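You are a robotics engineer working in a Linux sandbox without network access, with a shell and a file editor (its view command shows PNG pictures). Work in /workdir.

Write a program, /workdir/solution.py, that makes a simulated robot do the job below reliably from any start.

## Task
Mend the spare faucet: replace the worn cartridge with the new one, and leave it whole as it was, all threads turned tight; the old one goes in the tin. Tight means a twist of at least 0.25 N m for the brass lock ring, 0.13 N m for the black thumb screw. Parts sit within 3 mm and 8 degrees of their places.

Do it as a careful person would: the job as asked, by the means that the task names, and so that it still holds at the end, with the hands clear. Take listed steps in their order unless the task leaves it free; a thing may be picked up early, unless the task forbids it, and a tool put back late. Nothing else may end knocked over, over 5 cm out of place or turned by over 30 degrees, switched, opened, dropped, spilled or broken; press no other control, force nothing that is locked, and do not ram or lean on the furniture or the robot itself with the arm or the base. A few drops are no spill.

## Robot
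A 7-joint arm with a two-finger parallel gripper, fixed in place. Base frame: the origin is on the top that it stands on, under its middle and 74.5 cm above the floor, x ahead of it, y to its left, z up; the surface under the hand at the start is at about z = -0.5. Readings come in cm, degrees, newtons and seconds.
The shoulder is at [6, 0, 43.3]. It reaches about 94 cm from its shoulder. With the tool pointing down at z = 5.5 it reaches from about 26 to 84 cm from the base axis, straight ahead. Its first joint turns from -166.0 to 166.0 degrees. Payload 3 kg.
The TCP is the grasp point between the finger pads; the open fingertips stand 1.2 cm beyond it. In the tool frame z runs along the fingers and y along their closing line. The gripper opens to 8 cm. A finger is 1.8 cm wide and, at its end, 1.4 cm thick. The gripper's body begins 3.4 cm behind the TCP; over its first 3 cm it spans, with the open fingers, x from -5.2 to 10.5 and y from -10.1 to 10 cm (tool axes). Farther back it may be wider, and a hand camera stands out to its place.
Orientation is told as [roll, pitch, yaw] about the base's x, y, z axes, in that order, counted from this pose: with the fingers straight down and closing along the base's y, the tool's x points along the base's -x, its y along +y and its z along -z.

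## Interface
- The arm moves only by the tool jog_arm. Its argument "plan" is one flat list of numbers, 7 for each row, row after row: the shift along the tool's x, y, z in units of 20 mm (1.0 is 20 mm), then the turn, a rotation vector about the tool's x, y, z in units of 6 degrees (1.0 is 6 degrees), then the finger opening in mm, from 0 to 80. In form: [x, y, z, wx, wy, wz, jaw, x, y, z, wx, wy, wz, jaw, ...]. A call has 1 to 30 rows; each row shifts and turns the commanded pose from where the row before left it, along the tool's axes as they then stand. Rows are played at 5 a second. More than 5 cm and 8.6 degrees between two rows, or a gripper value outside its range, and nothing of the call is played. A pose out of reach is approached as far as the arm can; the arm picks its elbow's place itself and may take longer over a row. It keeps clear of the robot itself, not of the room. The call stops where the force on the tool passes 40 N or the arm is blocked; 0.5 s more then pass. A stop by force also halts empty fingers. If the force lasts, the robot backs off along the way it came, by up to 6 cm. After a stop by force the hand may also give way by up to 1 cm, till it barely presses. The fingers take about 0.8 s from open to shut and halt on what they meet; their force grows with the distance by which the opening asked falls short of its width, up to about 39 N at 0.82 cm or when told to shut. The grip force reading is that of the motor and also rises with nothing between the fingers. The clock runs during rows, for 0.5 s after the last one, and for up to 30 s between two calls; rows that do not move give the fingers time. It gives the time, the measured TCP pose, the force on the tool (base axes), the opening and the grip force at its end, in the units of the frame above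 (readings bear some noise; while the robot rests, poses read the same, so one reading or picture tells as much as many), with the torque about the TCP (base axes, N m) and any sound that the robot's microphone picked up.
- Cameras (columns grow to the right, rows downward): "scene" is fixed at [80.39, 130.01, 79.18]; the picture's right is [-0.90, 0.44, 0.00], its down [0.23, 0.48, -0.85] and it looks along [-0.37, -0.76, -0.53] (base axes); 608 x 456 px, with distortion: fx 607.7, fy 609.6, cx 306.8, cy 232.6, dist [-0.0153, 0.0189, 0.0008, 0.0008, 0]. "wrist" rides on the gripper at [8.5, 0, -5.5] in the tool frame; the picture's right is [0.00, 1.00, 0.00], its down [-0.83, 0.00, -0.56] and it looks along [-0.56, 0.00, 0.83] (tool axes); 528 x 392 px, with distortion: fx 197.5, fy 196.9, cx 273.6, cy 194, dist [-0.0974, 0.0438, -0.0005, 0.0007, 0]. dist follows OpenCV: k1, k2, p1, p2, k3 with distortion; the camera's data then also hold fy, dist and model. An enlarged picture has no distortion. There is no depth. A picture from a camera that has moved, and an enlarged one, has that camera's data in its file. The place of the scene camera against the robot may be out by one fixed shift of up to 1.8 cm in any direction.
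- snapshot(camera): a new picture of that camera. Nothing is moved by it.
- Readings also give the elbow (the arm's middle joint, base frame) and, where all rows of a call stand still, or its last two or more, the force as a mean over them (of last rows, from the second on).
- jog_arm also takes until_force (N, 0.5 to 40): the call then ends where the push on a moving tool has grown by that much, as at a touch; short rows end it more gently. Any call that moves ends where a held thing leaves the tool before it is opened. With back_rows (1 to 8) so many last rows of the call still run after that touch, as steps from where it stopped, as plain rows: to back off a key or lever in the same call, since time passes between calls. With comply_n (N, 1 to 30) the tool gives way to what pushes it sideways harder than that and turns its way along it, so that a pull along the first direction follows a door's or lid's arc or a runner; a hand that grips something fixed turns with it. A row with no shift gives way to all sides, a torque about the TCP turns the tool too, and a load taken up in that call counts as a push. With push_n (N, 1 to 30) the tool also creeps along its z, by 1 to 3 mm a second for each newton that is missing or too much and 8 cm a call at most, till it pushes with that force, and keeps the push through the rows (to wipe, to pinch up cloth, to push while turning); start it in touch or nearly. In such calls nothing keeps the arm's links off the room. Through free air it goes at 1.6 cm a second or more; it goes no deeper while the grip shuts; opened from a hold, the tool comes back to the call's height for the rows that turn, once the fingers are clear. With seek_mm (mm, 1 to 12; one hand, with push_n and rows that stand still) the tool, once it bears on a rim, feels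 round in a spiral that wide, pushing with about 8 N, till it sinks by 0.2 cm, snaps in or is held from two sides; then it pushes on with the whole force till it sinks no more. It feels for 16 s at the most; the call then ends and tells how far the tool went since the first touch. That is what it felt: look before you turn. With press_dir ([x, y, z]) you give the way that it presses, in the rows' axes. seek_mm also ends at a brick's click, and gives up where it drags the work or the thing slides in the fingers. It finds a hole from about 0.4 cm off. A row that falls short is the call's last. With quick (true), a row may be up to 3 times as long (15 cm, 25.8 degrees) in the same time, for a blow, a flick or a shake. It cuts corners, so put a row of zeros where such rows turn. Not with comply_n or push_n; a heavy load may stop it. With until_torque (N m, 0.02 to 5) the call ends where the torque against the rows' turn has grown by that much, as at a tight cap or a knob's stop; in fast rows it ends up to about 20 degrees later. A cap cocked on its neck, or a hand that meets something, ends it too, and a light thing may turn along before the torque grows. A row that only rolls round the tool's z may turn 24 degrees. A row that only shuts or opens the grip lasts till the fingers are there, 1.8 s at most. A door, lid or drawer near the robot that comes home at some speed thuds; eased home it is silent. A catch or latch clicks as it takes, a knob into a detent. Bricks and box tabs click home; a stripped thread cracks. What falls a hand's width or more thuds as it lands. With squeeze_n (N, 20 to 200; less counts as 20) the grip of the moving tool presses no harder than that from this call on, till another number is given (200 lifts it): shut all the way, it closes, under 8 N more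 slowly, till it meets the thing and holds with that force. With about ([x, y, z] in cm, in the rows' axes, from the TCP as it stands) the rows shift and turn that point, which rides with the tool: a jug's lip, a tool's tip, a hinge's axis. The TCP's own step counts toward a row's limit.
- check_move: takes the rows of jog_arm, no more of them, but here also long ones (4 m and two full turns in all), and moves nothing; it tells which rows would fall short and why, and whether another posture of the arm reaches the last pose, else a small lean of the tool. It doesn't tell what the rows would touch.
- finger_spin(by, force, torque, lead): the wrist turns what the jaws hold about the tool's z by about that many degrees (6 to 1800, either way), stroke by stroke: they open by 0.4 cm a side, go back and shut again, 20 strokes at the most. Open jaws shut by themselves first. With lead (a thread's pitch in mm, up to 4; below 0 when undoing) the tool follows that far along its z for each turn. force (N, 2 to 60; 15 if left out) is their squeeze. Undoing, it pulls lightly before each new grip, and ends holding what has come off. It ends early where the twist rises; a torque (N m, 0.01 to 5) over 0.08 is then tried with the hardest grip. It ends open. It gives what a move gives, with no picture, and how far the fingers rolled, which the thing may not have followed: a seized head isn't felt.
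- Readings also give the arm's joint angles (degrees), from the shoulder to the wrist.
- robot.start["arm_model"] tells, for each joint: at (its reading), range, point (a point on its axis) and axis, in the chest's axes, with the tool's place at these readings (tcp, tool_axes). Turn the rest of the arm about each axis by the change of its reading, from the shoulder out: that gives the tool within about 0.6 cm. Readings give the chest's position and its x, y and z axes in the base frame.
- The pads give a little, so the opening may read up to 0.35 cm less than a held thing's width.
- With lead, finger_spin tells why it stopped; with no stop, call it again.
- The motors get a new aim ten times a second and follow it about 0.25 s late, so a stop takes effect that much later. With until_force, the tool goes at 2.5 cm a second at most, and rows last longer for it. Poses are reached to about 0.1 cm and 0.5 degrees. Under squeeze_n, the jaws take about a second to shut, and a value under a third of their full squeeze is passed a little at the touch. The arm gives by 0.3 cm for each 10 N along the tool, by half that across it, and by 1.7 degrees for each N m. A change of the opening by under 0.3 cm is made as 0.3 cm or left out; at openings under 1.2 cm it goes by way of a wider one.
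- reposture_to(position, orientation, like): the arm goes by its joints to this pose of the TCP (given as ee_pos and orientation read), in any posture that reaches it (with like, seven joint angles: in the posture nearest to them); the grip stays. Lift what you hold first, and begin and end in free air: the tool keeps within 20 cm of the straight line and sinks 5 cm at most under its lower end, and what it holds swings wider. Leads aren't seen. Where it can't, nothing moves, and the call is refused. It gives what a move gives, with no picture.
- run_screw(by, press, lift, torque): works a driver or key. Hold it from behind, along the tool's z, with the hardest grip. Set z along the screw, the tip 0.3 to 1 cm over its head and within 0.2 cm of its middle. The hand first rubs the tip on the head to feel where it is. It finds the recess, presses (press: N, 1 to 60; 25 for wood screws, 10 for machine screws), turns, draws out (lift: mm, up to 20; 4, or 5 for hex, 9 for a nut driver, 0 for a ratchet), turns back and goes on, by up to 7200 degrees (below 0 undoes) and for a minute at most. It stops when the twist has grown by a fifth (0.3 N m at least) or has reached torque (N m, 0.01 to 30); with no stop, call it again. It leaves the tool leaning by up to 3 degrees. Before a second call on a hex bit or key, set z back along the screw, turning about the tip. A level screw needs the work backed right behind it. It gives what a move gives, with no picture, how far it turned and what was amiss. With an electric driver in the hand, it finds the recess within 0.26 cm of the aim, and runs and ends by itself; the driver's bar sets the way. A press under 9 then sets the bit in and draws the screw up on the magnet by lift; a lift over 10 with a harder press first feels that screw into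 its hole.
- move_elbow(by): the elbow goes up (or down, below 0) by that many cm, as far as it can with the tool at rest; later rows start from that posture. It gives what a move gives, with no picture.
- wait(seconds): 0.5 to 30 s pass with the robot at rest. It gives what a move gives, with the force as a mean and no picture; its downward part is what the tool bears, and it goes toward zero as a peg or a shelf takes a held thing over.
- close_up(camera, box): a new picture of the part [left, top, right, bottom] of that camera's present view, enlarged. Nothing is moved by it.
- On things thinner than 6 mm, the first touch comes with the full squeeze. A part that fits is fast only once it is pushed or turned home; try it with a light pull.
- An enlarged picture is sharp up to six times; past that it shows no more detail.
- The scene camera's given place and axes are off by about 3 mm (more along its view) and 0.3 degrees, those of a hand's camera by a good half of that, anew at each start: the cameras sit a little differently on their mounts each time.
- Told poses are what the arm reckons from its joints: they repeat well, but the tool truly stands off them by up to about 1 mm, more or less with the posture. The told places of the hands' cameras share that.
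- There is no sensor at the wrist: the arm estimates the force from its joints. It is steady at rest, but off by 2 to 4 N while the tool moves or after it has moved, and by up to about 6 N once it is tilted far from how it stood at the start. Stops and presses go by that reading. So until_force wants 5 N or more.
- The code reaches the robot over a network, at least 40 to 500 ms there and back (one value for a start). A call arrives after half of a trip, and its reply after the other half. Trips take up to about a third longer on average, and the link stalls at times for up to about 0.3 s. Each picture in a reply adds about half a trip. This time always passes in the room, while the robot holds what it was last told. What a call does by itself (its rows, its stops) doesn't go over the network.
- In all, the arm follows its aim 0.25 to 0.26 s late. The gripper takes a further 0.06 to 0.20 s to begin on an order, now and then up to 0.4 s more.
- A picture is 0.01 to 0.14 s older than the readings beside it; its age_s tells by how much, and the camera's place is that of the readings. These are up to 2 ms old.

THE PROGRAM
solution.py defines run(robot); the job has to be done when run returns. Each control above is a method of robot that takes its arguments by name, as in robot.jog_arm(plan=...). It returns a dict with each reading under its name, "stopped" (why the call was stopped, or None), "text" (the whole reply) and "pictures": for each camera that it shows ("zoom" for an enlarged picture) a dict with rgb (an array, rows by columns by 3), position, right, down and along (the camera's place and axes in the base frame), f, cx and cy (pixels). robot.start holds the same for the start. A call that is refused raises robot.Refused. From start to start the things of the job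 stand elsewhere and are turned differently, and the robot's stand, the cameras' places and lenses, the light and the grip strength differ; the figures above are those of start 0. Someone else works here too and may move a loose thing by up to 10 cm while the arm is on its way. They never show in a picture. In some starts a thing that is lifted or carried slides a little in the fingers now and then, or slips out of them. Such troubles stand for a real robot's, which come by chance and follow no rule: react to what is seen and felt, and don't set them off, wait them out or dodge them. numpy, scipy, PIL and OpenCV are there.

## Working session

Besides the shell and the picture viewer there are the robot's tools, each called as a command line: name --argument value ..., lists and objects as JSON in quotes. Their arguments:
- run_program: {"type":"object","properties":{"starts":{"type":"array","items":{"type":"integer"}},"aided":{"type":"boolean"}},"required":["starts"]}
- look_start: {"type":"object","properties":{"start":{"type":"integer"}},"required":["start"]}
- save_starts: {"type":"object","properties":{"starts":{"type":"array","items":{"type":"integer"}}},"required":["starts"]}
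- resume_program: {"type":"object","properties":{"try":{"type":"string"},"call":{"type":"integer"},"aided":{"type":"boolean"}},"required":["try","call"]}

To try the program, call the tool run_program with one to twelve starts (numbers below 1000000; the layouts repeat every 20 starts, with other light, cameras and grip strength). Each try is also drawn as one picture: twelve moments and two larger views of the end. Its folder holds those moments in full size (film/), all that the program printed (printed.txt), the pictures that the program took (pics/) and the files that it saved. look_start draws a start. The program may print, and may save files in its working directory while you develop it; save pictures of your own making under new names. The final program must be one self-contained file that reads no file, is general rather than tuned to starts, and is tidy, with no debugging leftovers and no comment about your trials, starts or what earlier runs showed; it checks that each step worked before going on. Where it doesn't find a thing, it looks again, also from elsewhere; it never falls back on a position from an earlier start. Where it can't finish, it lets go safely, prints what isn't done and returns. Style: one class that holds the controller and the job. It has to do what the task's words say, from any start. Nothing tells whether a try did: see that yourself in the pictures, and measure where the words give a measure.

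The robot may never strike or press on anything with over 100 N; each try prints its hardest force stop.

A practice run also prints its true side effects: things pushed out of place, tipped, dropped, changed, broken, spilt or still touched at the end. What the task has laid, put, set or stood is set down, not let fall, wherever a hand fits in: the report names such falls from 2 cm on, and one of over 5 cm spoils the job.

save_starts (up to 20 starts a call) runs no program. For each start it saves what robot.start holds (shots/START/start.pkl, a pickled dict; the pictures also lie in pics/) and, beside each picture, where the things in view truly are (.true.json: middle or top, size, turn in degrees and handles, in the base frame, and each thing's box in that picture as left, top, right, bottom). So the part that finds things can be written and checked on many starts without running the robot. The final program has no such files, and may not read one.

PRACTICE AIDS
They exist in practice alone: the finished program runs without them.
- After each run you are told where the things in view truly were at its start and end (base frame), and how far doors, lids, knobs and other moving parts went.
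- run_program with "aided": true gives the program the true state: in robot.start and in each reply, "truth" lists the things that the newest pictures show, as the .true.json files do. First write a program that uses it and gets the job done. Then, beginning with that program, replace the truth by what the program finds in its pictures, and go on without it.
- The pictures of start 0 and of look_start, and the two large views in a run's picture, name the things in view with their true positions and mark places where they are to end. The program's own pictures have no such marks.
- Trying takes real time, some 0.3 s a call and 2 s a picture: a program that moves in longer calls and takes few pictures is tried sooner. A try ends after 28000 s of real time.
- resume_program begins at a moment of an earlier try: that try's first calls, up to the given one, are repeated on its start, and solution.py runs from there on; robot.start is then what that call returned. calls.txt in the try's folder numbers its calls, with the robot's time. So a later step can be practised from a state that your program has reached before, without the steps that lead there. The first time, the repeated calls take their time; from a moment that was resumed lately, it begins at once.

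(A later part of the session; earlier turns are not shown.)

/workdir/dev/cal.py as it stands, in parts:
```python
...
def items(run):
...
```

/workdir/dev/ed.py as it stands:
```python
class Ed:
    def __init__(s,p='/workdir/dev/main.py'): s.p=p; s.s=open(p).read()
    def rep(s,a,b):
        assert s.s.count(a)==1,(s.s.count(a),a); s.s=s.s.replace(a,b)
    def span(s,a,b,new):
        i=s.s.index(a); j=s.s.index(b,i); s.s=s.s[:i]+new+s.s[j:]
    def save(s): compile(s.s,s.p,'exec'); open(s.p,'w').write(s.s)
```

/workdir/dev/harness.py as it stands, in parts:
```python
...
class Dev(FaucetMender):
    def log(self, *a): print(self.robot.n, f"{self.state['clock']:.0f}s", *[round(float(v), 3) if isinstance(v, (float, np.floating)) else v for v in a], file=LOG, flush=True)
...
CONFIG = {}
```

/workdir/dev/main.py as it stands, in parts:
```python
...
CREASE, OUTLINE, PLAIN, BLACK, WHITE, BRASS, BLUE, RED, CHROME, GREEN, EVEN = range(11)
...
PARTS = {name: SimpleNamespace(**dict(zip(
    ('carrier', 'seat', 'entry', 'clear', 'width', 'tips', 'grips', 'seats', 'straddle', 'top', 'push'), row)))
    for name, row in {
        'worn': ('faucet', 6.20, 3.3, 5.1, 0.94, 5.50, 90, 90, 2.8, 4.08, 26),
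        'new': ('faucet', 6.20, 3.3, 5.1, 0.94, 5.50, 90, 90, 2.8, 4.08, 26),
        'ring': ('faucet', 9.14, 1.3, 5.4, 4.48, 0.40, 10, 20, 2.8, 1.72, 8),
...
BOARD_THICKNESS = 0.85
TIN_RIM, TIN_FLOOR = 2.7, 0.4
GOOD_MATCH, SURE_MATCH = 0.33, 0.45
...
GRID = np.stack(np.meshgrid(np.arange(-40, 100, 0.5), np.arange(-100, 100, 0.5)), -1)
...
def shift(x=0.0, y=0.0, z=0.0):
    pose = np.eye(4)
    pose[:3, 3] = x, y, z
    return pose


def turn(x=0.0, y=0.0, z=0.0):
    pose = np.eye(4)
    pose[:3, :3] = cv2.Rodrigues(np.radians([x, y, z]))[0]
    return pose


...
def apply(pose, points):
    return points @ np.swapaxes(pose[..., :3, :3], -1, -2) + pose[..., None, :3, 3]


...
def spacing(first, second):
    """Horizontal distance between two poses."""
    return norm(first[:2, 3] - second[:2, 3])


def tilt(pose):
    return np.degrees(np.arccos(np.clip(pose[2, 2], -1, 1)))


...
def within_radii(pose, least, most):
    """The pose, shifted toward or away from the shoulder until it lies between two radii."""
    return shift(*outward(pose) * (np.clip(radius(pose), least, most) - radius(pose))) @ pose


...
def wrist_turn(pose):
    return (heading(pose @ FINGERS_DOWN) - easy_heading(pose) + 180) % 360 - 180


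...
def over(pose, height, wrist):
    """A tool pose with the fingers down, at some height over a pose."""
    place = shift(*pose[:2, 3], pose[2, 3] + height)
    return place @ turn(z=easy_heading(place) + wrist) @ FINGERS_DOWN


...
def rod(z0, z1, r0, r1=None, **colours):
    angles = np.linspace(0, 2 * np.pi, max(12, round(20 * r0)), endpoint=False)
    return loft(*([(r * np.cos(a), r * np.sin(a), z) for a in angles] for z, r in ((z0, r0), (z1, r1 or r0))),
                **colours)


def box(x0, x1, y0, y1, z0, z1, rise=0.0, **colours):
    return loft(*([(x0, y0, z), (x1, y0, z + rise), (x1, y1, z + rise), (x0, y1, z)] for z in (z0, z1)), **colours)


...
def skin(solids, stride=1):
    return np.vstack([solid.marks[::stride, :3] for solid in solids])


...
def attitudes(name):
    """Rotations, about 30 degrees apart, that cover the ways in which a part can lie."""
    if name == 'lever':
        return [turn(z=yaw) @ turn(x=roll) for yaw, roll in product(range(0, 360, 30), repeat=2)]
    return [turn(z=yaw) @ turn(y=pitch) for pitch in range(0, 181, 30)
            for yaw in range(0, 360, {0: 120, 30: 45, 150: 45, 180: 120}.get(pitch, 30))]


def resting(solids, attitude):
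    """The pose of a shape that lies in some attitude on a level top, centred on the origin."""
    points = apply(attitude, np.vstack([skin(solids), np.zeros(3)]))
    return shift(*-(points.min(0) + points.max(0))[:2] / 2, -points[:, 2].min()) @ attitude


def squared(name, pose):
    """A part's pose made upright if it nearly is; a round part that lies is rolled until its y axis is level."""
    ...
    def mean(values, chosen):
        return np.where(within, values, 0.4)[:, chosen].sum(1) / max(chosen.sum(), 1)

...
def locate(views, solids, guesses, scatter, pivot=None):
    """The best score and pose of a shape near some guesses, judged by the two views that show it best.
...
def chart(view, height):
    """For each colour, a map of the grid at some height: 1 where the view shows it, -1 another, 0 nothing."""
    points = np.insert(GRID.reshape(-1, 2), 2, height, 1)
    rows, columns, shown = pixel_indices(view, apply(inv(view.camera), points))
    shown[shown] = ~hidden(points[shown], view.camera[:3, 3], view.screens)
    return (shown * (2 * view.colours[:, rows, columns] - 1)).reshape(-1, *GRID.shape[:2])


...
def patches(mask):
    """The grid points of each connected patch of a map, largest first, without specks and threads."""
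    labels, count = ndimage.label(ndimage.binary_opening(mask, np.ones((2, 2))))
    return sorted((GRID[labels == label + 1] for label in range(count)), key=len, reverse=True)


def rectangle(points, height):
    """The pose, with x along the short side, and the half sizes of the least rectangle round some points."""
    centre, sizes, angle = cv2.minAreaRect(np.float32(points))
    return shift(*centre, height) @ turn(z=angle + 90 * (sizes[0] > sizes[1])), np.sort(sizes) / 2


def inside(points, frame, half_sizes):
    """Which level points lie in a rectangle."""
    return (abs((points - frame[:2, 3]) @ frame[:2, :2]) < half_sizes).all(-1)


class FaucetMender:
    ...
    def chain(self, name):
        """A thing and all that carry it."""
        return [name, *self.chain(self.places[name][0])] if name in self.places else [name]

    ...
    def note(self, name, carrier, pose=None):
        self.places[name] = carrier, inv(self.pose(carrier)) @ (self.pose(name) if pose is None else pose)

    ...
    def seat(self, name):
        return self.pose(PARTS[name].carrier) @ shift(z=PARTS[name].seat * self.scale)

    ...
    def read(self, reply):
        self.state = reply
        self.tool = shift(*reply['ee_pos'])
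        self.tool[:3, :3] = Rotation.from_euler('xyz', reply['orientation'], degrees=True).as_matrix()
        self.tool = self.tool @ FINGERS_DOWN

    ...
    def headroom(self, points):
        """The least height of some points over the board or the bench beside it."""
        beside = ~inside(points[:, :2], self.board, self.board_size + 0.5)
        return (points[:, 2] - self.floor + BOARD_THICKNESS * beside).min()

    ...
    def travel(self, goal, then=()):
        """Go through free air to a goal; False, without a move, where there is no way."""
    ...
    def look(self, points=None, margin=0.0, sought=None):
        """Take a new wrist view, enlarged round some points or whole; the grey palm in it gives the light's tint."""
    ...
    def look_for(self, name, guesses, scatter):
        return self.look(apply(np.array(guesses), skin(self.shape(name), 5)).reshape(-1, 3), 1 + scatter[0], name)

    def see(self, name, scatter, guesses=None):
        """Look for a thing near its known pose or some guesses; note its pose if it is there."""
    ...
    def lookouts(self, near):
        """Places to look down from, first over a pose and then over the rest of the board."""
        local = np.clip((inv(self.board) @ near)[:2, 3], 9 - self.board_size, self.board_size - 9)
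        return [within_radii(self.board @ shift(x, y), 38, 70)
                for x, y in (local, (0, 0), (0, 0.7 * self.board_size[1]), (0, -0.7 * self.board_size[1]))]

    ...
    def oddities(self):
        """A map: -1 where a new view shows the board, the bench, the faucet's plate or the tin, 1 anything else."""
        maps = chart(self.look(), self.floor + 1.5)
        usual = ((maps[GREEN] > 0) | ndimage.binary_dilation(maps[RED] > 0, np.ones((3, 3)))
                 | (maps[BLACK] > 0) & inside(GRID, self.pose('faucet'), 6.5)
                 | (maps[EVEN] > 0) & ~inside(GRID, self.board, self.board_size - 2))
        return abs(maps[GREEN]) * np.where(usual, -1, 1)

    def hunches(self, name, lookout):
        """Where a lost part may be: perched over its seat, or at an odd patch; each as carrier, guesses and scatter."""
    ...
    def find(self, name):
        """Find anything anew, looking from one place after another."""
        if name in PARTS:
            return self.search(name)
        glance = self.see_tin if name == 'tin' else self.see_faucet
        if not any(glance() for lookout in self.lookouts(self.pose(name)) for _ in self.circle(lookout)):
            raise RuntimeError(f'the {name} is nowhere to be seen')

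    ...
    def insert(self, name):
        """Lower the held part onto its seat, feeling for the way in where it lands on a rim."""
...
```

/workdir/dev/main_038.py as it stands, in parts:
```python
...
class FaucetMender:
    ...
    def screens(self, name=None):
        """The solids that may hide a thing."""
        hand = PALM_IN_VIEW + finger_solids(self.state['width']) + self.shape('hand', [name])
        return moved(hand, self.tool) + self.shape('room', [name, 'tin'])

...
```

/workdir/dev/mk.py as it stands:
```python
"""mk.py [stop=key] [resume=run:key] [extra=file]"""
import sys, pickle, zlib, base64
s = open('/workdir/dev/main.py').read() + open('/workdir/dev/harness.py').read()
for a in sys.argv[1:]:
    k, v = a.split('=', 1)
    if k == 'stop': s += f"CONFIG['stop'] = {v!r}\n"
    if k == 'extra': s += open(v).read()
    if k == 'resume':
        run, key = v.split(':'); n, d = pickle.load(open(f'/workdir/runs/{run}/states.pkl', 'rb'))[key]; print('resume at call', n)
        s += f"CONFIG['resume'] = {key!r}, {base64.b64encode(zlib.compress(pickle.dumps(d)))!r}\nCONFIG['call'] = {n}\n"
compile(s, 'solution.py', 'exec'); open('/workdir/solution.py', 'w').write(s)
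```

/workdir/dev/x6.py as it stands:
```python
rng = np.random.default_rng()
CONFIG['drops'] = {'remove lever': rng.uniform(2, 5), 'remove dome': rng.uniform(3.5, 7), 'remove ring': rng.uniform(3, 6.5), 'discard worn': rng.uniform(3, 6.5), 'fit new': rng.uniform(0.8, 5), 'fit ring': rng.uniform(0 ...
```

```bash
cd /workdir; cat runs/039_start44/log.txt | cut -c1-200
```

```text
0 0s ==== survey elbow [4. 4. 4.]
10 14s board [40.58 46.21] 141.582 [28.5 60.4] [40.7 46.3  0.3] -128.0 [60.9, 29.1, 0.9]
15 21s see #6 faucet lost 0.574 err [-0.47 -0.12 -1.01] tilt 0.0/0 yaw -0.2  4.1s
19 29s see #7 faucet room 0.555 err [-0.45  0.51 -1.48] tilt 0.1/0 yaw -0.7  2.2s
23 38s see #8 faucet room 0.611 err [-0.54 -0.1  -0.87] tilt 0.1/0 yaw -0.3  2.3s
27 45s see #9 faucet room 0.564 err [-0.24  0.57 -0.98] tilt 0.1/0 yaw -0.3  2.2s
30 50s elbow -26.1 -10.9 [-0.04  0.06  0.02] 1.2
32 52s see #10 faucet room 0.556 err [ 0.39  0.21 -0.84] tilt 0.1/0 yaw -0.4  2.2s
35 58s elbow -26.0 -14.6 [-0.04  0.   -0.04] 1.1
37 60s see #11 faucet room 0.568 err [ 0.2  -0.47 -1.09] tilt 0.1/0 yaw -0.3  2.1s
41 65s see #12 faucet room 0.571 err [ 0.26 -0.4  -1.49] tilt 0.4/0 yaw -0.4  2.2s
48 85s PRESS lever 0.013 3 F-128 L0/3 N44
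48 85s CAL 0.946 floor 1.017 [0.7, 10.4] err [-0.04 -0.02  0.08] tilt 0.0/0 [ 0.14 -0.03 -0.04] [-0.01  0.18  0.02]
51 88s elbow 18.3 5.1 [-0.15  0.01 -0.05] 1.2
53 90s tin #13 False False [11.2, 8.3]
57 97s tin #14 True ('err [-0.09 -0.35  0.34] tilt 0.0/None yaw -1.8', array([ 8.58, 11.08])) [11.2, 8.3]
60 102s elbow -24.1 -8.6 [0.01 0.02 0.02] 1.3
69 115s elbow 22.9 9.0 [0.02 0.02 0.01] 1.2
92 132s elbow -20.7 -5.0 [-0.05 -0.06 -0.02] 1.2
99 134s   hunch [18, 24, 30] new faucet 0.087 err [12.68 13.27  8.06] tilt 26.5/0 yaw 2.2 span 0.8 8.2s
99 134s   hunch [19, 25, 31] new room 0.67 err [0.2  0.36 0.38] tilt 0.8/0 yaw -2.5 span 1.5 8.9s
99 134s   hunch [20, 26, 32] new room 0.126 err [18.94 45.49 -0.61] tilt 131.5/0 yaw 44.9 span 1.9 7.6s
99 134s   hunch [21, 27, 33] new room 0.133 err [16.68 49.25 -2.16] tilt 131.1/0 yaw -24.8 span 2.4 7.0s
99 134s   hunch [22, 28, 34] new room 0.147 err [-15.61  -4.22  -1.97] tilt 130.0/0 yaw 16.2 span 1.5 7.0s
99 134s   hunch [23, 29, 35] new room 0.156 err [-25.66   7.39  -1.05] tilt 131.4/0 yaw -11.4 span 2.6 6.3s
100 134s CRASH Traceback (most recent call last):
  File "solution.py", line 1403, in run
    try: j.mend()
         ~~~~~~^^
  File "solution.py", line 1266, in mend
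    while steps and not (setback := self.attempt(*steps[0][1:])):
                                    ~~~~~~~~~~~~^^^^^^^^^^^^^^^
  File "solution.py", line 1389, in attempt
    return super().attempt(logged, *a)
           ~~~~~~~~~~~~~~~^^^^^^^^^^^^
  File "solution.py", line 1246, in attempt
    step(*arguments)
    ~~~~^^^^^^^^^^^^
  File "solution.py", line 1386, in logged
    try: step(*a)
         ~~~~^^^^
  File "solution.py", line 1363, in survey
    super().survey(); self.log('SURVEY', self.scale, 'floor', self.floor, self.T.get('faucet', {}).get('foot_top_z'))
    ~~~~~~~~~~~~~~^^
  File "solution.py", line 937, in survey
    spots, costs = self.free_spots([[0, 0, 0]])
                   ~~~~~~~~~~~~~~~^^^^^^^^^^^^^
  File "solution.py", line 1059, in free_spots
    green = ndimage.uniform_filter(1.0 * chart(self.look(), GREEN, self.floor, self.screens()), 12)
                                                                               ^^^^^^^^^^^^
AttributeError: 'Dev' object has no attribute 'screens'
```

```bash
cd /workdir && cat > /tmp/e.py <<'E'
import sys; sys.path.insert(0,'dev')
from ed import Ed
e=Ed()
e.rep("chart(self.look(), GREEN, self.floor, self.screens()), 12)","chart(self.look(), self.floor)[GREEN], 12)")
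e.rep("    return np.array(maps)\n","    return np.minimum(maps, 999)\n")
e.span("    def lookouts(self, near):","    def oddities",'''    def lookouts(self, name):
        """Places to look down on: where a thing was last, then the rest of the board."""
        return [self.pose(name), *(self.board @ shift(y=side * self.board_size[1]) for side in (0, 1, -1))]

    def circle(self, place):
        """Bring the camera to three sides in turn, over the point of the board that is nearest to a place."""
        local = np.clip((inv(self.board) @ place)[:2, 3], 9 - self.board_size, self.board_size - 9)
        for wrist in sorted((-115, 0, 115), reverse=bool(wrist_turn(self.aim) > 0)):
            yield self.travel(over(within_radii(self.board @ shift(*local), 38, 70), 27, wrist))

''')
e.span("    def hunches(self, name, lookout):","        if place is None:",'''    def hunches(self, name):
        """Where a lost part may be, as carrier, guesses and scatter: perched over its seat, or at an odd patch."""
        part, solids = PARTS[name], self.solids[name]
        if 'room' in self.chain(part.carrier):
            perches = [self.seat(name) @ shift(z=height + 1) @ attitude @ shift(z=-1) for attitude in attitudes(name)
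                       for height in np.arange(0.5, part.clear, 1.5) if tilt(attitude) < 65]
            yield part.carrier, perches, [0.8, 0.8, 0.9, 16, 16, 16]
        rests = [resting(solids, attitude) for attitude in attitudes(name)]
        for lookout in self.lookouts(name):
            odd = ndimage.binary_closing(sum(self.oddities() for _ in self.circle(lookout)) > 0, np.ones((3, 3)))
            sites = [rectangle(patch, self.floor + 0.2) for patch in patches(odd) if 5 < len(patch) < 400]
            sites.sort(key=lambda site: spacing(site[0], lookout) - 40 * self.on_board(site[0][:2, 3]))
            for site, half_sizes in sites[:5]:
                span = max(1.5, abs(half_sizes[1] - np.ptp(skin(solids), axis=0).max() / 2))
                yield 'room', site @ rests, [span, span, 1.1, 16, 16, 16]

    def search(self, name):
        """Find a part however it lies, by close views from three sides."""
        self.note(name, 'lost')
        if 'lost' in self.chain('screw'):
            self.note('screw', 'lost')
        best, place = GOOD_MATCH, None
        for carrier, guesses, scatter in self.hunches(name):
            views = [self.look_for(name, guesses, scatter) for _ in self.circle(np.mean(guesses, 0))]
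            score, pose = locate(views, self.solids[name], guesses, scatter)
            if score > best:
                best, place = score, (carrier, squared(name, pose))
            if best > SURE_MATCH:
                break
''')
e.rep('''    def in_tin(self, point):''','''    def on_board(self, points, margin=0.0):
        return inside(points, self.board, self.board_size - margin)

    def in_tin(self, point):''')
e.rep("""        beside = ~inside(points[:, :2], self.board, self.board_size + 0.5)
        return (points[:, 2] - self.floor + BOARD_THICKNESS * beside).min()""","""        return (points[:, 2] - self.floor + BOARD_THICKNESS * ~self.on_board(points[:, :2], -0.5)).min()""")
e.rep("~inside(GRID, self.board, self.board_size - 2))","~self.on_board(GRID, 2))")
e.rep("inside(GRID, self.board, self.board_size - 1.2)","self.on_board(GRID, 1.2)")
e.rep("inside(GRID, self.board, self.board_size + 6)","self.on_board(GRID, -6)")
e.rep("inside(points, self.board, self.board_size - 3)","self.on_board(points, 3)")
e.rep("self.lookouts(self.pose(name))","self.lookouts(name)")
e.rep("""        return any(self.see('faucet', scatter, [shift(*plate.mean(0), self.floor) @ turn(z=yaw) for yaw in range(0, 360, 30)])
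                   for plate in plates[:2])""","""        turns = [turn(z=yaw) for yaw in range(0, 360, 30)]
        return any(self.see('faucet', scatter, list(shift(*plate.mean(0), self.floor) @ turns)) for plate in plates[:2])""")
e.save()
E
python3 /tmp/e.py; python3 dev/mk.py extra=dev/x6.py stop="remove ring"
```

```text
(no output)
```

run_program --starts '[44,46]' --aided true

```text
start 44: the program ran to its end; ended at 453 s after 264 calls; force stops 0; side effects: none; picture: runs/040_start44/film.png
truly, at the start (base frame, cm): new cartridge middle [32.4, 30.0, 4.1], turned -84.0 degrees; tap lever middle [42.3, 45.1, 13.4], turned -128.0 degrees; chrome dome middle [44.8, 43.1, 10.7], turned -128.0 degrees; black thumb screw middle [44.8, 43.1, 14.1], turned -108.0 degrees; scrap top [50.3, 64.8, 1.1], turned -128.0 degrees; spare faucet middle [42.4, 45.0, 5.6], turned -128.0 degrees; tap parts board middle [40.7, 46.3, 0.3], turned -128.0 degrees
truly, at the end (base frame, cm): new cartridge middle [32.4, 29.9, 4.1], turned -84.0 degrees; tap lever middle [34.4, 43.3, 2.0], turned -161.0 degrees; brass lock ring middle [44.8, 43.1, 10.4], turned 30.0 degrees; chrome dome middle [25.2, 41.9, 2.1], turned -112.0 degrees; black thumb screw middle [35.5, 40.3, 2.5], turned 65.0 degrees; worn cartridge middle [44.8, 43.1, 10.2], turned -128.0 degrees; scrap top [50.3, 64.8, 1.1], turned -128.0 degrees; tap parts board middle [40.7, 46.3, 0.3], turned -128.0 degrees; spare faucet middle [42.4, 44.9, 5.6], turned -128.0 degrees; tin middle [50.3, 64.8, 2.0], turned -128.0 degrees; tap leaflet middle [64.8, 29.3, 13.9], turned -129.0 degrees

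start 46: the program ran to its end; ended at 546 s after 267 calls; force stops 0; side effects: none; picture: runs/040_start46/film.png
truly, at the start (base frame, cm): new cartridge middle [30.3, 30.7, 3.3], turned 91.0 degrees; tap lever middle [35.4, 40.3, 12.5], turned -125.0 degrees; chrome dome middle [38.0, 38.4, 9.8], turned -125.0 degrees; black thumb screw middle [38.0, 38.4, 13.2], turned 169.0 degrees; scrap top [42.5, 60.8, 0.3], turned -125.0 degrees; spare faucet middle [35.6, 40.2, 4.7], turned -125.0 degrees; tap parts board middle [33.7, 41.5, -0.5], turned -125.0 degrees
truly, at the end (base frame, cm): new cartridge middle [30.2, 30.7, 3.3], turned 91.0 degrees; brass lock ring middle [38.0, 38.4, 9.6], turned -141.0 degrees; chrome dome middle [30.2, 53.3, 1.3], turned -39.0 degrees; worn cartridge middle [38.0, 38.4, 9.3], turned -126.0 degrees; scrap top [42.5, 60.8, 0.3], turned -125.0 degrees; tap parts board middle [33.7, 41.5, -0.5], turned -125.0 degrees; tin middle [42.5, 60.8, 1.2], turned -125.0 degrees; spare faucet middle [35.6, 40.1, 4.7], turned -126.0 degrees; tap leaflet middle [57.7, 21.1, 11.8], turned -127.0 degrees
```

```bash
cd /workdir; cat > dev/lg.sh <<'E'
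#!/bin/bash
# lg.sh RUNGLOB PATTERN
for r in runs/$1; do echo "## ${r#runs/}"; grep -E "$2" $r/log.txt | cut -c1-${3:-150}; done
E
chmod +x dev/lg.sh; bash dev/lg.sh "040*" "hunch|DROP|!!|SURVEY|MISS|CRASH|Error| grip|release|see #.* (lever|dome) "
```

```text
## 040_start44
71 115s   hunch [15, 16, 17] new faucet 0.205 err [12.91 12.63  8.39] tilt 15.9/0 yaw 12.3 span 0.8 8.1s
97 154s   hunch [21, 22, 23] new room 0.578 err [-0.03 -0.04  0.19] tilt 0.1/0 yaw -1.1 span 1.5 8.7s
105 184s SURVEY 0.965 floor 0.75 [0.7, 10.4]
152 261s grip lever 3.638 40.9 [ 0.01 -0.    0.08] [0.0, -0.7, 1.3] -128.0 F-128 L0/4 N44
155 265s see #27 lever hand 0.491 err [-0.02  0.1  -0.11] tilt 4.0/4 yaw -0.2 chg [-0.15 -0.    0.03] [-0.2  4.  -0.6] 0.7s
159 265s DROP lever [ 4.41 13.42 15.76]
159 271s !! SETBACK a part slipped out of the fingers ['remove', 'park', 'set_down', 'approach', 'approach', 'travel', 'play'] [60.6, 15.7, -0.7, 148.
160 271s !! MOVED lever [42.2 45.  16.1] [34.4 43.3  2. ] 0 tool [28.77 38.44 16.51]
160 271s !! MOVED screw [44.7 43.1 16.8] [35.5 40.3  2.5] 0 tool [28.77 38.44 16.51]
174 290s   hunch [29, 30, 31] lever faucet 0.241 err [ 7.79  1.47 10.03] tilt 36.2/0 yaw 36.9 span 0.8 8.5s
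199 328s   hunch [35, 36, 37] lever room 0.576 err [ 0.02 -0.01  0.33] tilt 1.5/0 yaw -0.0 span 1.5 9.5s
211 350s   hunch [38, 39, 40] screw lever 0.495 err [-0.   -0.06  0.36] tilt 2.7/0 span 0.8 5.1s
219 373s grip dome 5.13 40.8 [-0.03  0.01  0.11] [0.5, 0.0, 0.0] -128.0 F-128 L-33/0 N44
222 379s see #42 dome hand 0.461 err [ 0.06  0.07 -0.12] tilt 0.2/0 chg [-0.1  -0.    0.16] [ 0.1 -0.2 -0. ] 0.7s
226 379s DROP dome [-1.63  3.12 15.86]
226 384s !! SETBACK a part slipped out of the fingers ['remove', 'park', 'set_down', 'approach', 'approach', 'travel', 'play'] [41.8, 26.5, 9.0, 127.3
227 384s !! MOVED dome [44.7 43.1 16.3] [44.7 43.1 10.8] 0 tool [39.88 42.8  16.61]
241 403s   hunch [44, 45, 46] dome faucet 0.654 err [ 0.08 -0.07  0.11] tilt 1.1/0 span 0.8 7.9s
249 429s grip dome 5.13 41.0 [-0.04  0.01  0.07] [0.1, -0.2, 1.2] -128.0 F-128 L-33/0 N44
252 435s see #48 dome hand 0.481 err [ 0.05  0.09 -0.1 ] tilt 0.3/0 chg [-0.1   0.01  0.22] [ 0.2 -0.1 -0. ] 0.6s
257 445s see #50 dome hand 0.474 err [-0.01  0.   -0.15] tilt 0.2/0 chg [ 0.01  0.02 -0.01] [ 0.  -0.4 -0. ] 0.7s
260 450s release dome room dz -0.133 [1.4, 0.3, 0.6] tilt 0 F-128 L-33/0 N44
264 453s see #51 dome room 0.53 err [ 0.03  0.07 -0.02] tilt 0.0/0  0.7s
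## 040_start46
68 132s   hunch [15, 16, 17] new faucet 0.0 err [7.98 7.57 6.48] tilt 8.0/0 yaw 13.4 span 0.8 8.1s
93 176s   hunch [21, 22, 23] new room 0.644 err [ 0.02  0.04 -0.05] tilt 0.1/0 yaw -0.1 span 1.5 9.0s
101 209s SURVEY 0.956 floor -0.05 [-0.1, 9.5]
163 330s grip lever 3.608 36.7 [-0.04  0.03 -0.04] [1.5, 0.4, 0.4] -125.0 F-125 L0/3 N36
166 335s see #27 lever hand 0.519 err [ 0.11 -0.08  0.07] tilt 3.0/3 yaw 0.1 chg [ 0.01 -0.01 -0.05] [ 0.1  3.  -0.5] 0.7s
170 335s DROP lever [-2.75  2.64 15.74]
170 341s !! SETBACK a part slipped out of the fingers ['remove', 'park', 'set_down', 'approach', 'approach', 'travel', 'play'] [43.1, 20.2, 8.4, 141.5
171 341s !! MOVED lever [35.4 40.3 15.2] [35.4 40.3 12.4] 4 tool [34.53 37.81 15.69]
171 341s !! MOVED screw [38.  38.4 15.9] [38.  38.4 13.4] 0 tool [34.53 37.81 15.69]
184 362s   hunch [29, 30, 31] lever faucet 0.657 err [ 0.1  -0.01  0.06] tilt 4.4/4 yaw -0.6 span 0.8 8.6s
196 387s   hunch [32, 33, 34] screw lever 0.548 err [0.05 0.06 0.16] tilt 1.7/0 span 0.8 5.5s
204 412s grip lever 3.639 37.1 [-0.01  0.12 -0.12] [-0.1, 0.9, 1.0] -125.0 F-125 L0/4 N36
207 417s see #36 lever hand 0.45 err [0.07 0.01 0.08] tilt 4.1/3 yaw -0.2 chg [-0.06 -0.03 -0.04] [-0.3 -0.1 -0.4] 0.7s
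212 429s see #38 lever hand 0.52 err [ 0.05 -0.05  0.04] tilt 0.8/3 yaw -0.6 chg [-0.01 -0.03 -0.01] [-0.5 -0.4  0.1] 0.7s
215 435s release lever room dz 0.043 [0.8, -0.3, 1.6] tilt 2 F-125 L-45/2 N36
219 439s see #39 lever room 0.636 err [0.05 0.02 0.04] tilt 0.0/0 yaw -0.6  0.8s
227 457s grip dome 5.135 36.8 [0.02 0.01 0.  ] [0.4, -0.1, 1.8] -125.0 F-125 L-45/0 N36
230 460s DROP dome [-5.2   0.18 15.95]
230 466s !! SETBACK a part slipped out of the fingers ['remove', 'take', 'pick', 'rise', 'go', 'play'] [54.0, 22.3, -3.3, 136.6, 3.6, 21.3, -46.4]
244 487s   hunch [41, 42, 43] dome faucet 0.738 err [ 0.07 -0.02  0.05] tilt 0.8/0 span 0.8 8.1s
252 517s grip dome 5.135 37.4 [ 0.02  0.07 -0.04] [1.6, 1.6, 1.1] -109.0 F-126 L-44/0 N37
255 524s see #45 dome hand 0.53 err [-0.06 -0.02  0.05] tilt 0.2/0 chg [ 0.07 -0.02 -0.03] [-0.2 -0.1  0. ] 0.7s
260 536s see #47 dome hand 0.526 err [ 0.06 -0.05  0.06] tilt 0.5/0 chg [ 0.04 -0.02 -0.01] [ 0.2 -0.3 -0. ] 0.6s
263 541s release dome room dz 0.088 [0.2, 0.7, 2.6] tilt 0 F-126 L-44/0 N37
267 545s see #48 dome room 0.595 err [ 0.08  0.01 -0.03] tilt 0.0/0  0.7s
```

```bash
cd /workdir && cat > /tmp/a.py <<'E'
import glob,re,numpy as np
np.set_printoptions(suppress=True, precision=2, linewidth=200)
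R=[]
for f in sorted(glob.glob('runs/0[234]*/log.txt')):
    s=open(f).read()
    a=re.search(r'CAL (\S+) floor (\S+).*\[(.*?)\] \[(.*?)\]$',s,re.M); b=re.search(r'SURVEY (\S+) floor (\S+) \[(\S+),',s)
    c=re.search(r'grip dome (\S+).*\n(?:.*\n)*?.*dome hand .* chg \[(.*?)\]',s)
    if a and b and c:
        R.append([100*(float(b[1])/float(a[1])-1),float(c[1]),*map(float,c[2].split()),*map(float,a[3].split())])
        print(f[5:16],np.array(R[-1]))
R=np.array(R); print(np.corrcoef(R.T)[0]); print(R.mean(0),R.std(0)); print([np.polyfit(R[:,0],R[:,i],1) for i in (2,4)])
E
python3 /tmp/a.py
```

```text
033_start23 [ 0.82  5.15 -0.05  0.02  0.15  0.04  0.05  0.24]
033_start25 [-0.48  5.15 -0.05 -0.02  0.05 -0.03  0.1   0.28]
033_start29 [ 1.38  5.13 -0.07 -0.02  0.17  0.03 -0.08  0.18]
033_start33 [-0.1   5.12 -0.12 -0.    0.11  0.   -0.23  0.28]
038_start46 [-0.52  5.14 -0.08  0.    0.25 -0.04  0.05  0.16]
038_start47 [0.2  5.15 0.05 0.02 0.1  0.06 0.1  0.04]
038_start48 [-0.39  5.16 -0.02  0.01  0.03 -0.07  0.06  0.02]
038_start50 [ 0.39  5.15 -0.06  0.01  0.12 -0.09 -0.03 -0.3 ]
038_start52 [ 0.62  5.13 -0.15 -0.    0.23  0.01 -0.07 -0.08]
038_start54 [-0.41  5.13 -0.01 -0.01  0.02 -0.01  0.13 -0.06]
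040_start44 [ 0.84  5.13 -0.1  -0.    0.16  0.14 -0.03 -0.22]
040_start46 [-0.62  5.13  0.07 -0.02 -0.03 -0.03  0.07  0.11]
[ 1.   -0.11 -0.42  0.2   0.55  0.57 -0.43 -0.21]
[ 0.14  5.14 -0.05 -0.    0.11  0.    0.01  0.05] [0.63 0.01 0.06 0.01 0.08 0.06 0.1  0.18]
[array([-0.04, -0.04]), array([0.07, 0.1 ])]
```

```bash
cd /workdir && cat > /tmp/e.py <<'E'
import sys; sys.path.insert(0,'dev')
from ed import Ed
e=Ed()
e.rep('''        """The least height of some points over the board or the bench beside it."""
        return (points[:, 2] - self.floor + BOARD_THICKNESS * ~self.on_board(points[:, :2], -0.5)).min()''',
'''        """The least height of some points over the board, the tin's floor or the bench."""
        ground = TIN_FLOOR * self.in_tin(points[:, :2]) - BOARD_THICKNESS * ~self.on_board(points[:, :2], -0.5)
        return (points[:, 2] - self.floor - ground).min()''')
e.rep("np.full(2, np.inf), None","np.full(2, np.inf), np.zeros(2)")
e.span("        best, place = GOOD_MATCH, None","        if name == 'lever' and 'lost'",'''        finds = []
        for carrier, guesses, scatter in self.hunches(name):
            views = [self.look_for(name, guesses, scatter) for _ in self.circle(np.mean(guesses, 0))]
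            finds.append((*locate(views, self.solids[name], guesses, scatter), carrier))
            if finds[-1][0] > SURE_MATCH:
                break
        score, pose, carrier = max(finds, key=lambda find: find[0], default=(0, None, None))
        if score < GOOD_MATCH:
            raise RuntimeError(f'the {name} part is nowhere to be seen')
        pose = squared(name, pose)
        gap = self.headroom(apply(pose, skin(self.solids[name])))
        self.note(name, carrier, shift(z=-gap) @ pose if gap < 0.6 else pose)
''')
e.rep("points = apply(attitude, np.vstack([skin(solids), np.zeros(3)]))","points = apply(attitude, skin(solids))")
e.rep("""                rod(7.01, 7.21, 0.225)]""","""                rod(7.01, 7.21, 0.225), box(-0.1, 0.1, -0.1, 0.1, 0, 0.1)]""")
e.save()
E
python3 /tmp/e.py; cat > dev/x6.py <<'E'
rng = np.random.default_rng()
CONFIG['drops'] = {'remove lever': rng.uniform(3, 6), 'remove dome': rng.uniform(5.5, 8), 'remove ring': rng.uniform(5, 7.5), 'discard worn': rng.uniform(4.5, 7), 'fit new': rng.uniform(0.8, 4), 'fit ring': rng.uniform(0.8, 4), 'fit dome': rng.uniform(0.8, 4), 'fit lever': rng.uniform(0.8, 4)}
CONFIG['drops'] = {k: v for k, v in CONFIG['drops'].items() if rng.uniform() < 0.5}
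E
python3 dev/mk.py extra=dev/x6.py
```

```text
(no output)
```

run_program --starts '[44,45,46,47,48,49,50,51,52,53,54,55]' --aided true

```text
start 44: the program ran to its end; ended at 2217 s after 1204 calls; force stops 0; side effects: bt body was pushed out of place; picture: runs/041_start44/film.png
truly, at the start (base frame, cm): new cartridge middle [32.4, 30.0, 4.1], turned -84.0 degrees; tap lever middle [42.3, 45.1, 13.4], turned -128.0 degrees; chrome dome middle [44.8, 43.1, 10.7], turned -128.0 degrees; black thumb screw middle [44.8, 43.1, 14.1], turned -108.0 degrees; scrap top [50.3, 64.8, 1.1], turned -128.0 degrees; spare faucet middle [42.4, 45.0, 5.6], turned -128.0 degrees; tap parts board middle [40.7, 46.3, 0.3], turned -128.0 degrees
truly, at the end (base frame, cm): new cartridge middle [32.4, 30.0, 4.1], turned -84.0 degrees; tap lever middle [21.5, 37.1, 2.0], turned 141.0 degrees; brass lock ring middle [27.8, 49.4, 11.5], turned -98.0 degrees; chrome dome middle [31.0, 42.6, 2.1], turned -173.0 degrees; black thumb screw middle [19.4, 34.7, 2.5], turned 7.0 degrees; worn cartridge middle [27.8, 49.4, 11.3], turned 109.0 degrees; scrap top [50.3, 64.8, 1.1], turned -128.0 degrees; tin middle [50.3, 64.8, 2.0], turned -128.0 degrees; tap parts board middle [40.7, 46.3, 0.3], turned -128.0 degrees; spare faucet middle [31.1, 49.0, 6.9], turned 109.0 degrees; tap leaflet middle [64.8, 29.3, 13.9], turned -129.0 degrees
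Not done (the faucet is nowhere to be seen): take off the lock ring; put the worn cartridge in the tin; fit the new cartridge; fit the lock ring; tighten the lock ring; fit the dome; fit the lever; fit the thumb screw; tighten the thumb screw

start 45: the program ran to its end; ended at 1653 s after 998 calls; force stops 0; side effects: bt lever was dropped, not set down; bt nut was dropped, not set down; bt new was dropped, not set down; picture: runs/041_start45/film.png
truly, at the start (base frame, cm): new cartridge middle [28.8, 1.2, 3.9], turned -175.0 degrees; tap lever middle [51.8, 4.6, 13.8], turned -176.0 degrees; chrome dome middle [52.0, 1.2, 10.9], turned -176.0 degrees; black thumb screw middle [52.0, 1.2, 14.5], turned 177.0 degrees; scrap top [71.6, 11.8, 0.6], turned -176.0 degrees; spare faucet middle [51.8, 4.5, 5.4], turned -176.0 degrees; tap parts board middle [51.6, 6.6, -0.2], turned -176.0 degrees; tin middle [71.6, 11.8, 1.5], turned -176.0 degrees; tap leaflet middle [55.1, -26.1, 13.3], turned -165.0 degrees
truly, at the end (base frame, cm): tap lever middle [52.0, 4.7, 13.9], turned -178.0 degrees; chrome dome middle [52.1, 1.2, 10.9], turned -163.0 degrees; black thumb screw middle [52.1, 1.2, 14.4], turned -158.0 degrees; worn cartridge middle [71.8, 11.7, 4.3], turned -90.0 degrees; scrap top [71.7, 11.8, 0.6], turned -176.0 degrees; spare faucet middle [51.9, 4.5, 5.4], turned -177.0 degrees; tap parts board middle [51.7, 6.7, -0.2], turned -176.0 degrees; tap leaflet middle [55.1, -26.1, 13.3], turned -165.0 degrees; tin middle [71.7, 11.8, 1.5], turned -176.0 degrees
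The faucet is mended.

start 46: the program ran to its end; ended at 1067 s after 548 calls; force stops 0; side effects: bt worn was dropped, not set down; picture: runs/041_start46/film.png
truly, at the start (base frame, cm): new cartridge middle [30.3, 30.7, 3.3], turned 91.0 degrees; tap lever middle [35.4, 40.3, 12.5], turned -125.0 degrees; chrome dome middle [38.0, 38.4, 9.8], turned -125.0 degrees; black thumb screw middle [38.0, 38.4, 13.2], turned 169.0 degrees; scrap top [42.5, 60.8, 0.3], turned -125.0 degrees; spare faucet middle [35.6, 40.2, 4.7], turned -125.0 degrees; tap parts board middle [33.7, 41.5, -0.5], turned -125.0 degrees
truly, at the end (base frame, cm): new cartridge middle [30.2, 30.7, 3.3], turned 91.0 degrees; tap lever middle [16.2, 33.7, 1.2], turned -36.0 degrees; brass lock ring middle [46.6, 48.9, 0.8], turned 67.0 degrees; chrome dome middle [30.2, 53.4, 1.3], turned -80.0 degrees; black thumb screw middle [18.1, 36.3, 1.7], turned -177.0 degrees; worn cartridge middle [45.3, 45.3, 1.5], turned -138.0 degrees; scrap top [42.5, 60.8, 0.3], turned -125.0 degrees; spare faucet middle [35.6, 40.1, 4.7], turned -126.0 degrees; tap parts board middle [33.7, 41.5, -0.5], turned -125.0 degrees; tin middle [42.5, 60.8, 1.2], turned -125.0 degrees; tap leaflet middle [57.7, 21.1, 11.8], turned -127.0 degrees
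Not done (no clear way within reach): put the worn cartridge in the tin; fit the new cartridge; fit the lock ring; tighten the lock ring; fit the dome; fit the lever; fit the thumb screw; tighten the thumb screw

start 47: the program ran to its end; ended at 1333 s after 701 calls; force stops 0; side effects: none; picture: runs/041_start47/film.png
truly, at the start (base frame, cm): new cartridge middle [42.2, 12.8, 4.3], turned 106.0 degrees; tap lever middle [50.6, 25.5, 13.9], turned -143.0 degrees; chrome dome middle [52.6, 22.9, 11.1], turned -143.0 degrees; black thumb screw middle [52.6, 22.9, 14.6], turned 8.0 degrees; scrap top [63.1, 42.0, 1.2], turned -143.0 degrees; tap leaflet middle [67.6, 2.3, 13.1], turned -155.0 degrees
truly, at the end (base frame, cm): new cartridge middle [52.4, 21.1, 10.5], turned 101.0 degrees; tap lever middle [36.2, 26.2, 2.2], turned 171.0 degrees; brass lock ring middle [52.4, 21.1, 10.7], turned -66.0 degrees; chrome dome middle [38.0, 22.8, 3.5], turned -141.0 degrees; black thumb screw middle [35.7, 23.0, 2.7], turned -116.0 degrees; worn cartridge middle [63.1, 42.1, 4.7], turned -98.0 degrees; scrap top [63.1, 42.0, 1.2], turned -144.0 degrees; spare faucet middle [51.7, 24.1, 5.8], turned -168.0 degrees; tap parts board middle [49.5, 27.1, 0.3], turned -143.0 degrees; tap leaflet middle [67.6, 2.3, 13.1], turned -155.0 degrees; tin middle [63.1, 42.0, 2.0], turned -144.0 degrees
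Not done (the fingers met something on their way to a part): fit the dome; fit the lever; fit the thumb screw; tighten the thumb screw

start 48: the program ran to its end; ended at 1358 s after 859 calls; force stops 0; side effects: none; picture: runs/041_start48/film.png
truly, at the start (base frame, cm): new cartridge middle [33.9, 27.0, 4.3], turned 116.0 degrees; tap lever middle [48.2, 40.5, 14.2], turned -139.0 degrees; chrome dome middle [50.4, 38.0, 11.2], turned -139.0 degrees; black thumb screw middle [50.4, 38.0, 14.7], turned -139.0 degrees; scrap top [59.7, 58.5, 1.1], turned -139.0 degrees; tap leaflet middle [65.3, 21.0, 12.9], turned -139.0 degrees; spare faucet middle [48.3, 40.4, 5.8], turned -139.0 degrees
truly, at the end (base frame, cm): tap lever middle [48.3, 40.7, 14.2], turned -140.0 degrees; chrome dome middle [50.5, 38.0, 11.2], turned -157.0 degrees; black thumb screw middle [50.5, 38.0, 14.7], turned -94.0 degrees; worn cartridge middle [58.3, 57.6, 4.7], turned -93.0 degrees; scrap top [59.7, 58.6, 1.1], turned -139.0 degrees; spare faucet middle [48.4, 40.4, 5.8], turned -139.0 degrees; tap parts board middle [46.9, 42.1, 0.2], turned -139.0 degrees; tap leaflet middle [65.3, 21.0, 12.9], turned -139.0 degrees; tin middle [59.7, 58.6, 2.1], turned -139.0 degrees
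The faucet is mended.

start 49: the program ran to its end; ended at 2138 s after 1311 calls; force stops 0; side effects: bt body was pushed out of place; picture: runs/041_start49/film.png
truly, at the start (base frame, cm): new cartridge middle [28.6, -1.7, 3.9], turned 163.0 degrees; tap lever middle [46.3, 8.6, 13.2], turned -169.0 degrees; chrome dome middle [46.8, 5.5, 10.3], turned -169.0 degrees; black thumb screw middle [46.8, 5.5, 13.7], turned -169.0 degrees; scrap top [65.0, 17.8, 0.8], turned -169.0 degrees; tap leaflet middle [47.9, -19.5, 13.0], turned -172.0 degrees; spare faucet middle [46.3, 8.4, 5.3], turned -169.0 degrees
truly, at the end (base frame, cm): new cartridge middle [47.3, 23.3, 11.1], turned -117.0 degrees; tap lever middle [33.8, 15.1, 1.8], turned 145.0 degrees; brass lock ring middle [47.3, 23.3, 11.3], turned 92.0 degrees; black thumb screw middle [31.9, 12.6, 2.3], turned 150.0 degrees; worn cartridge middle [65.0, 17.9, 4.2], turned -124.0 degrees; scrap top [65.1, 17.8, 0.8], turned -169.0 degrees; tin middle [65.1, 17.8, 1.7], turned -169.0 degrees; spare faucet middle [47.7, 19.8, 7.0], turned -26.0 degrees; tap parts board middle [46.0, 10.5, 0.0], turned -169.0 degrees
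Not done (no clear way within reach): fit the dome; fit the lever; fit the thumb screw; tighten the thumb screw

start 50: the program ran to its end; ended at 2185 s after 1192 calls; force stops 0; side effects: bt new was dropped, not set down; bt nut was dropped, not set down; bt lever was dropped, not set down; picture: runs/041_start50/film.png
truly, at the start (base frame, cm): new cartridge middle [11.0, 34.8, 3.6], turned -148.0 degrees; tap lever middle [8.9, 48.4, 13.5], turned -102.0 degrees; chrome dome middle [12.3, 47.7, 10.6], turned -102.0 degrees; black thumb screw middle [12.3, 47.7, 14.2], turned -110.0 degrees; scrap top [7.5, 70.6, 0.4], turned -102.0 degrees; tap leaflet middle [32.7, 36.3, 12.5], turned -104.0 degrees; spare faucet middle [9.1, 48.3, 5.1], turned -102.0 degrees
truly, at the end (base frame, cm): new cartridge middle [12.2, 47.6, 10.1], turned -102.0 degrees; tap lever middle [1.0, 30.8, 1.4], turned 129.0 degrees; chrome dome middle [12.2, 47.6, 10.6], turned -84.0 degrees; black thumb screw middle [-14.7, 19.1, 0.4], turned 57.0 degrees; worn cartridge middle [7.5, 70.6, 4.0], turned -146.0 degrees; scrap top [7.4, 70.6, 0.4], turned -102.0 degrees; spare faucet middle [9.1, 48.3, 5.1], turned -103.0 degrees; tap parts board middle [6.9, 48.8, -0.5], turned -102.0 degrees; tap leaflet middle [32.7, 36.3, 12.5], turned -104.0 degrees
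Not done (stopped in row 4: the arm was blocked; the commanded pose is now the measured one): fit the lever; fit the thumb screw; tighten the thumb screw

start 51: the program ran to its end; ended at 1317 s after 770 calls; force stops 1, the hardest at 40 N; side effects: bt body was pushed out of place; picture: runs/041_start51/film.png
truly, at the start (base frame, cm): new cartridge middle [43.1, 17.2, 3.7], turned 125.0 degrees; tap lever middle [47.4, 28.9, 13.3], turned -142.0 degrees; chrome dome middle [49.4, 26.3, 10.5], turned -142.0 degrees; black thumb screw middle [49.4, 26.3, 14.0], turned -85.0 degrees; scrap top [59.9, 45.7, 0.5], turned -142.0 degrees; tap leaflet middle [68.0, 4.6, 12.8], turned -140.0 degrees; spare faucet middle [47.5, 28.7, 5.2], turned -142.0 degrees
truly, at the end (base frame, cm): new cartridge middle [43.1, 17.2, 3.7], turned 125.0 degrees; tap lever middle [28.2, 25.5, 1.5], turned -97.0 degrees; brass lock ring middle [51.0, 39.6, 12.8], turned 94.0 degrees; black thumb screw middle [31.6, 25.1, 2.0], turned 24.0 degrees; worn cartridge middle [51.0, 39.6, 12.6], turned -134.0 degrees; scrap top [59.9, 45.7, 0.5], turned -142.0 degrees; spare faucet middle [48.7, 41.8, 7.8], turned -134.0 degrees; tin middle [59.9, 45.7, 1.4], turned -142.0 degrees; tap parts board middle [46.2, 30.4, -0.3], turned -142.0 degrees; tap leaflet middle [68.0, 4.6, 12.8], turned -140.0 degrees
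Not done (the fingers met something on their way to a part): take off the lock ring; put the worn cartridge in the tin; fit the new cartridge; fit the lock ring; tighten the lock ring; fit the dome; fit the lever; fit the thumb screw; tighten the thumb screw

start 52: the program ran to its end; ended at 1929 s after 1189 calls; force stops 1, the hardest at 40 N; side effects: none; picture: runs/041_start52/film.png
truly, at the start (base frame, cm): new cartridge middle [17.0, 26.5, 3.7], turned -163.0 degrees; tap lever middle [16.2, 44.2, 13.0], turned -101.0 degrees; chrome dome middle [19.4, 43.6, 10.2], turned -101.0 degrees; black thumb screw middle [19.4, 43.6, 13.7], turned -38.0 degrees; scrap top [14.3, 65.0, 0.6], turned -101.0 degrees; spare faucet middle [16.4, 44.2, 5.1], turned -101.0 degrees; tap parts board middle [14.2, 44.6, -0.2], turned -101.0 degrees; tin middle [14.3, 65.0, 1.5], turned -101.0 degrees; tap leaflet middle [40.1, 34.8, 12.4], turned -97.0 degrees
truly, at the end (base frame, cm): new cartridge middle [19.9, 43.5, 9.7], turned 78.0 degrees; tap lever middle [2.1, 30.9, 1.5], turned -11.0 degrees; brass lock ring middle [19.9, 43.4, 9.9], turned 53.0 degrees; chrome dome middle [8.1, 40.1, 1.6], turned -37.0 degrees; black thumb screw middle [2.7, 34.1, 2.0], turned -103.0 degrees; worn cartridge middle [14.4, 65.0, 4.1], turned -101.0 degrees; scrap top [14.3, 65.0, 0.6], turned -101.0 degrees; spare faucet middle [16.9, 44.1, 5.1], turned -102.0 degrees; tap parts board middle [14.2, 44.6, -0.2], turned -101.0 degrees; tin middle [14.3, 65.0, 1.5], turned -101.0 degrees; tap leaflet middle [40.1, 34.8, 12.4], turned -97.0 degrees
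Not done (there is no place for the dome part): fit the dome; fit the lever; fit the thumb screw; tighten the thumb screw

start 53: the program ran to its end; ended at 661 s after 361 calls; force stops 0; side effects: bt dome on the floor; picture: runs/041_start53/film.png
truly, at the start (base frame, cm): new cartridge middle [32.0, 13.5, 3.9], turned -140.0 degrees; tap lever middle [42.6, 27.5, 13.3], turned -142.0 degrees; chrome dome middle [44.6, 24.9, 10.5], turned -142.0 degrees; black thumb screw middle [44.6, 24.9, 14.0], turned -70.0 degrees; scrap top [55.6, 45.1, 0.8], turned -142.0 degrees; spare faucet middle [42.7, 27.3, 5.3], turned -142.0 degrees; tap parts board middle [41.3, 29.1, -0.1], turned -142.0 degrees; tap leaflet middle [53.3, 1.8, 13.4], turned -137.0 degrees
truly, at the end (base frame, cm): new cartridge middle [32.0, 13.5, 3.9], turned -140.0 degrees; tap lever middle [26.4, 25.8, 1.7], turned -103.0 degrees; brass lock ring middle [44.6, 24.8, 10.3], turned 50.0 degrees; chrome dome middle [-3.6, 16.5, -71.9], turned 109.0 degrees; black thumb screw middle [29.5, 25.0, 2.2], turned 39.0 degrees; worn cartridge middle [44.6, 24.8, 10.0], turned -143.0 degrees; scrap top [55.6, 45.1, 0.8], turned -142.0 degrees; spare faucet middle [42.7, 27.3, 5.3], turned -143.0 degrees; tap parts board middle [41.3, 29.1, -0.1], turned -142.0 degrees; tap leaflet middle [53.3, 1.8, 13.4], turned -137.0 degrees; tin middle [55.6, 45.1, 1.8], turned -142.0 degrees
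Not done (the fingers missed a part): take off the dome; take off the lock ring; put the worn cartridge in the tin; fit the new cartridge; fit the lock ring; tighten the lock ring; fit the dome; fit the lever; fit the thumb screw; tighten the thumb screw

start 54: the program ran to its end; ended at 1751 s after 1072 calls; force stops 0; side effects: none; picture: runs/041_start54/film.png
truly, at the start (base frame, cm): new cartridge middle [46.0, 16.6, 3.7], turned -3.0 degrees; tap lever middle [54.0, 21.9, 13.1], turned -145.0 degrees; chrome dome middle [55.9, 19.3, 10.3], turned -145.0 degrees; black thumb screw middle [55.9, 19.3, 13.8], turned 174.0 degrees; scrap top [68.2, 39.0, 0.6], turned -145.0 degrees; tap leaflet middle [69.1, -2.4, 13.7], turned -154.0 degrees; spare faucet middle [54.1, 21.8, 5.2], turned -145.0 degrees
truly, at the end (base frame, cm): tap lever middle [54.0, 21.7, 13.2], turned -143.0 degrees; chrome dome middle [55.8, 19.1, 10.3], turned -67.0 degrees; black thumb screw middle [55.8, 19.1, 13.7], turned 30.0 degrees; worn cartridge middle [68.6, 39.3, 4.1], turned -101.0 degrees; scrap top [68.2, 39.1, 0.6], turned -145.0 degrees; spare faucet middle [54.2, 21.7, 5.2], turned -147.0 degrees; tap parts board middle [52.9, 23.6, -0.2], turned -145.0 degrees; tap leaflet middle [69.1, -2.4, 13.7], turned -154.0 degrees; tin middle [68.2, 39.1, 1.5], turned -145.0 degrees
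The faucet is mended.

start 55: the program ran to its end; ended at 4943 s after 3480 calls; force stops 2, the hardest at 40 N; side effects: none; picture: runs/041_start55/film.png
truly, at the start (base frame, cm): new cartridge middle [53.3, 7.5, 4.0], turned 175.0 degrees; tap lever middle [56.4, 21.3, 13.3], turned -148.0 degrees; chrome dome middle [58.1, 18.6, 10.5], turned -148.0 degrees; black thumb screw middle [58.1, 18.6, 13.8], turned -148.0 degrees; scrap top [70.9, 37.4, 1.0], turned -148.0 degrees; tap leaflet middle [68.0, -4.6, 12.9], turned -153.0 degrees; spare faucet middle [56.5, 21.2, 5.4], turned -148.0 degrees; tap parts board middle [55.3, 23.0, 0.2], turned -148.0 degrees
truly, at the end (base frame, cm): tap lever middle [56.2, 21.0, 13.3], turned -144.0 degrees; chrome dome middle [58.0, 18.5, 10.5], turned -109.0 degrees; black thumb screw middle [58.0, 18.5, 13.8], turned 123.0 degrees; worn cartridge middle [71.2, 37.5, 4.4], turned -103.0 degrees; scrap top [70.9, 37.4, 1.0], turned -148.0 degrees; spare faucet middle [56.4, 21.1, 5.4], turned -149.0 degrees; tap parts board middle [55.3, 23.0, 0.2], turned -148.0 degrees; tap leaflet middle [68.0, -4.6, 12.9], turned -153.0 degrees; tin middle [70.9, 37.4, 1.9], turned -148.0 degrees
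The faucet is mended.
```

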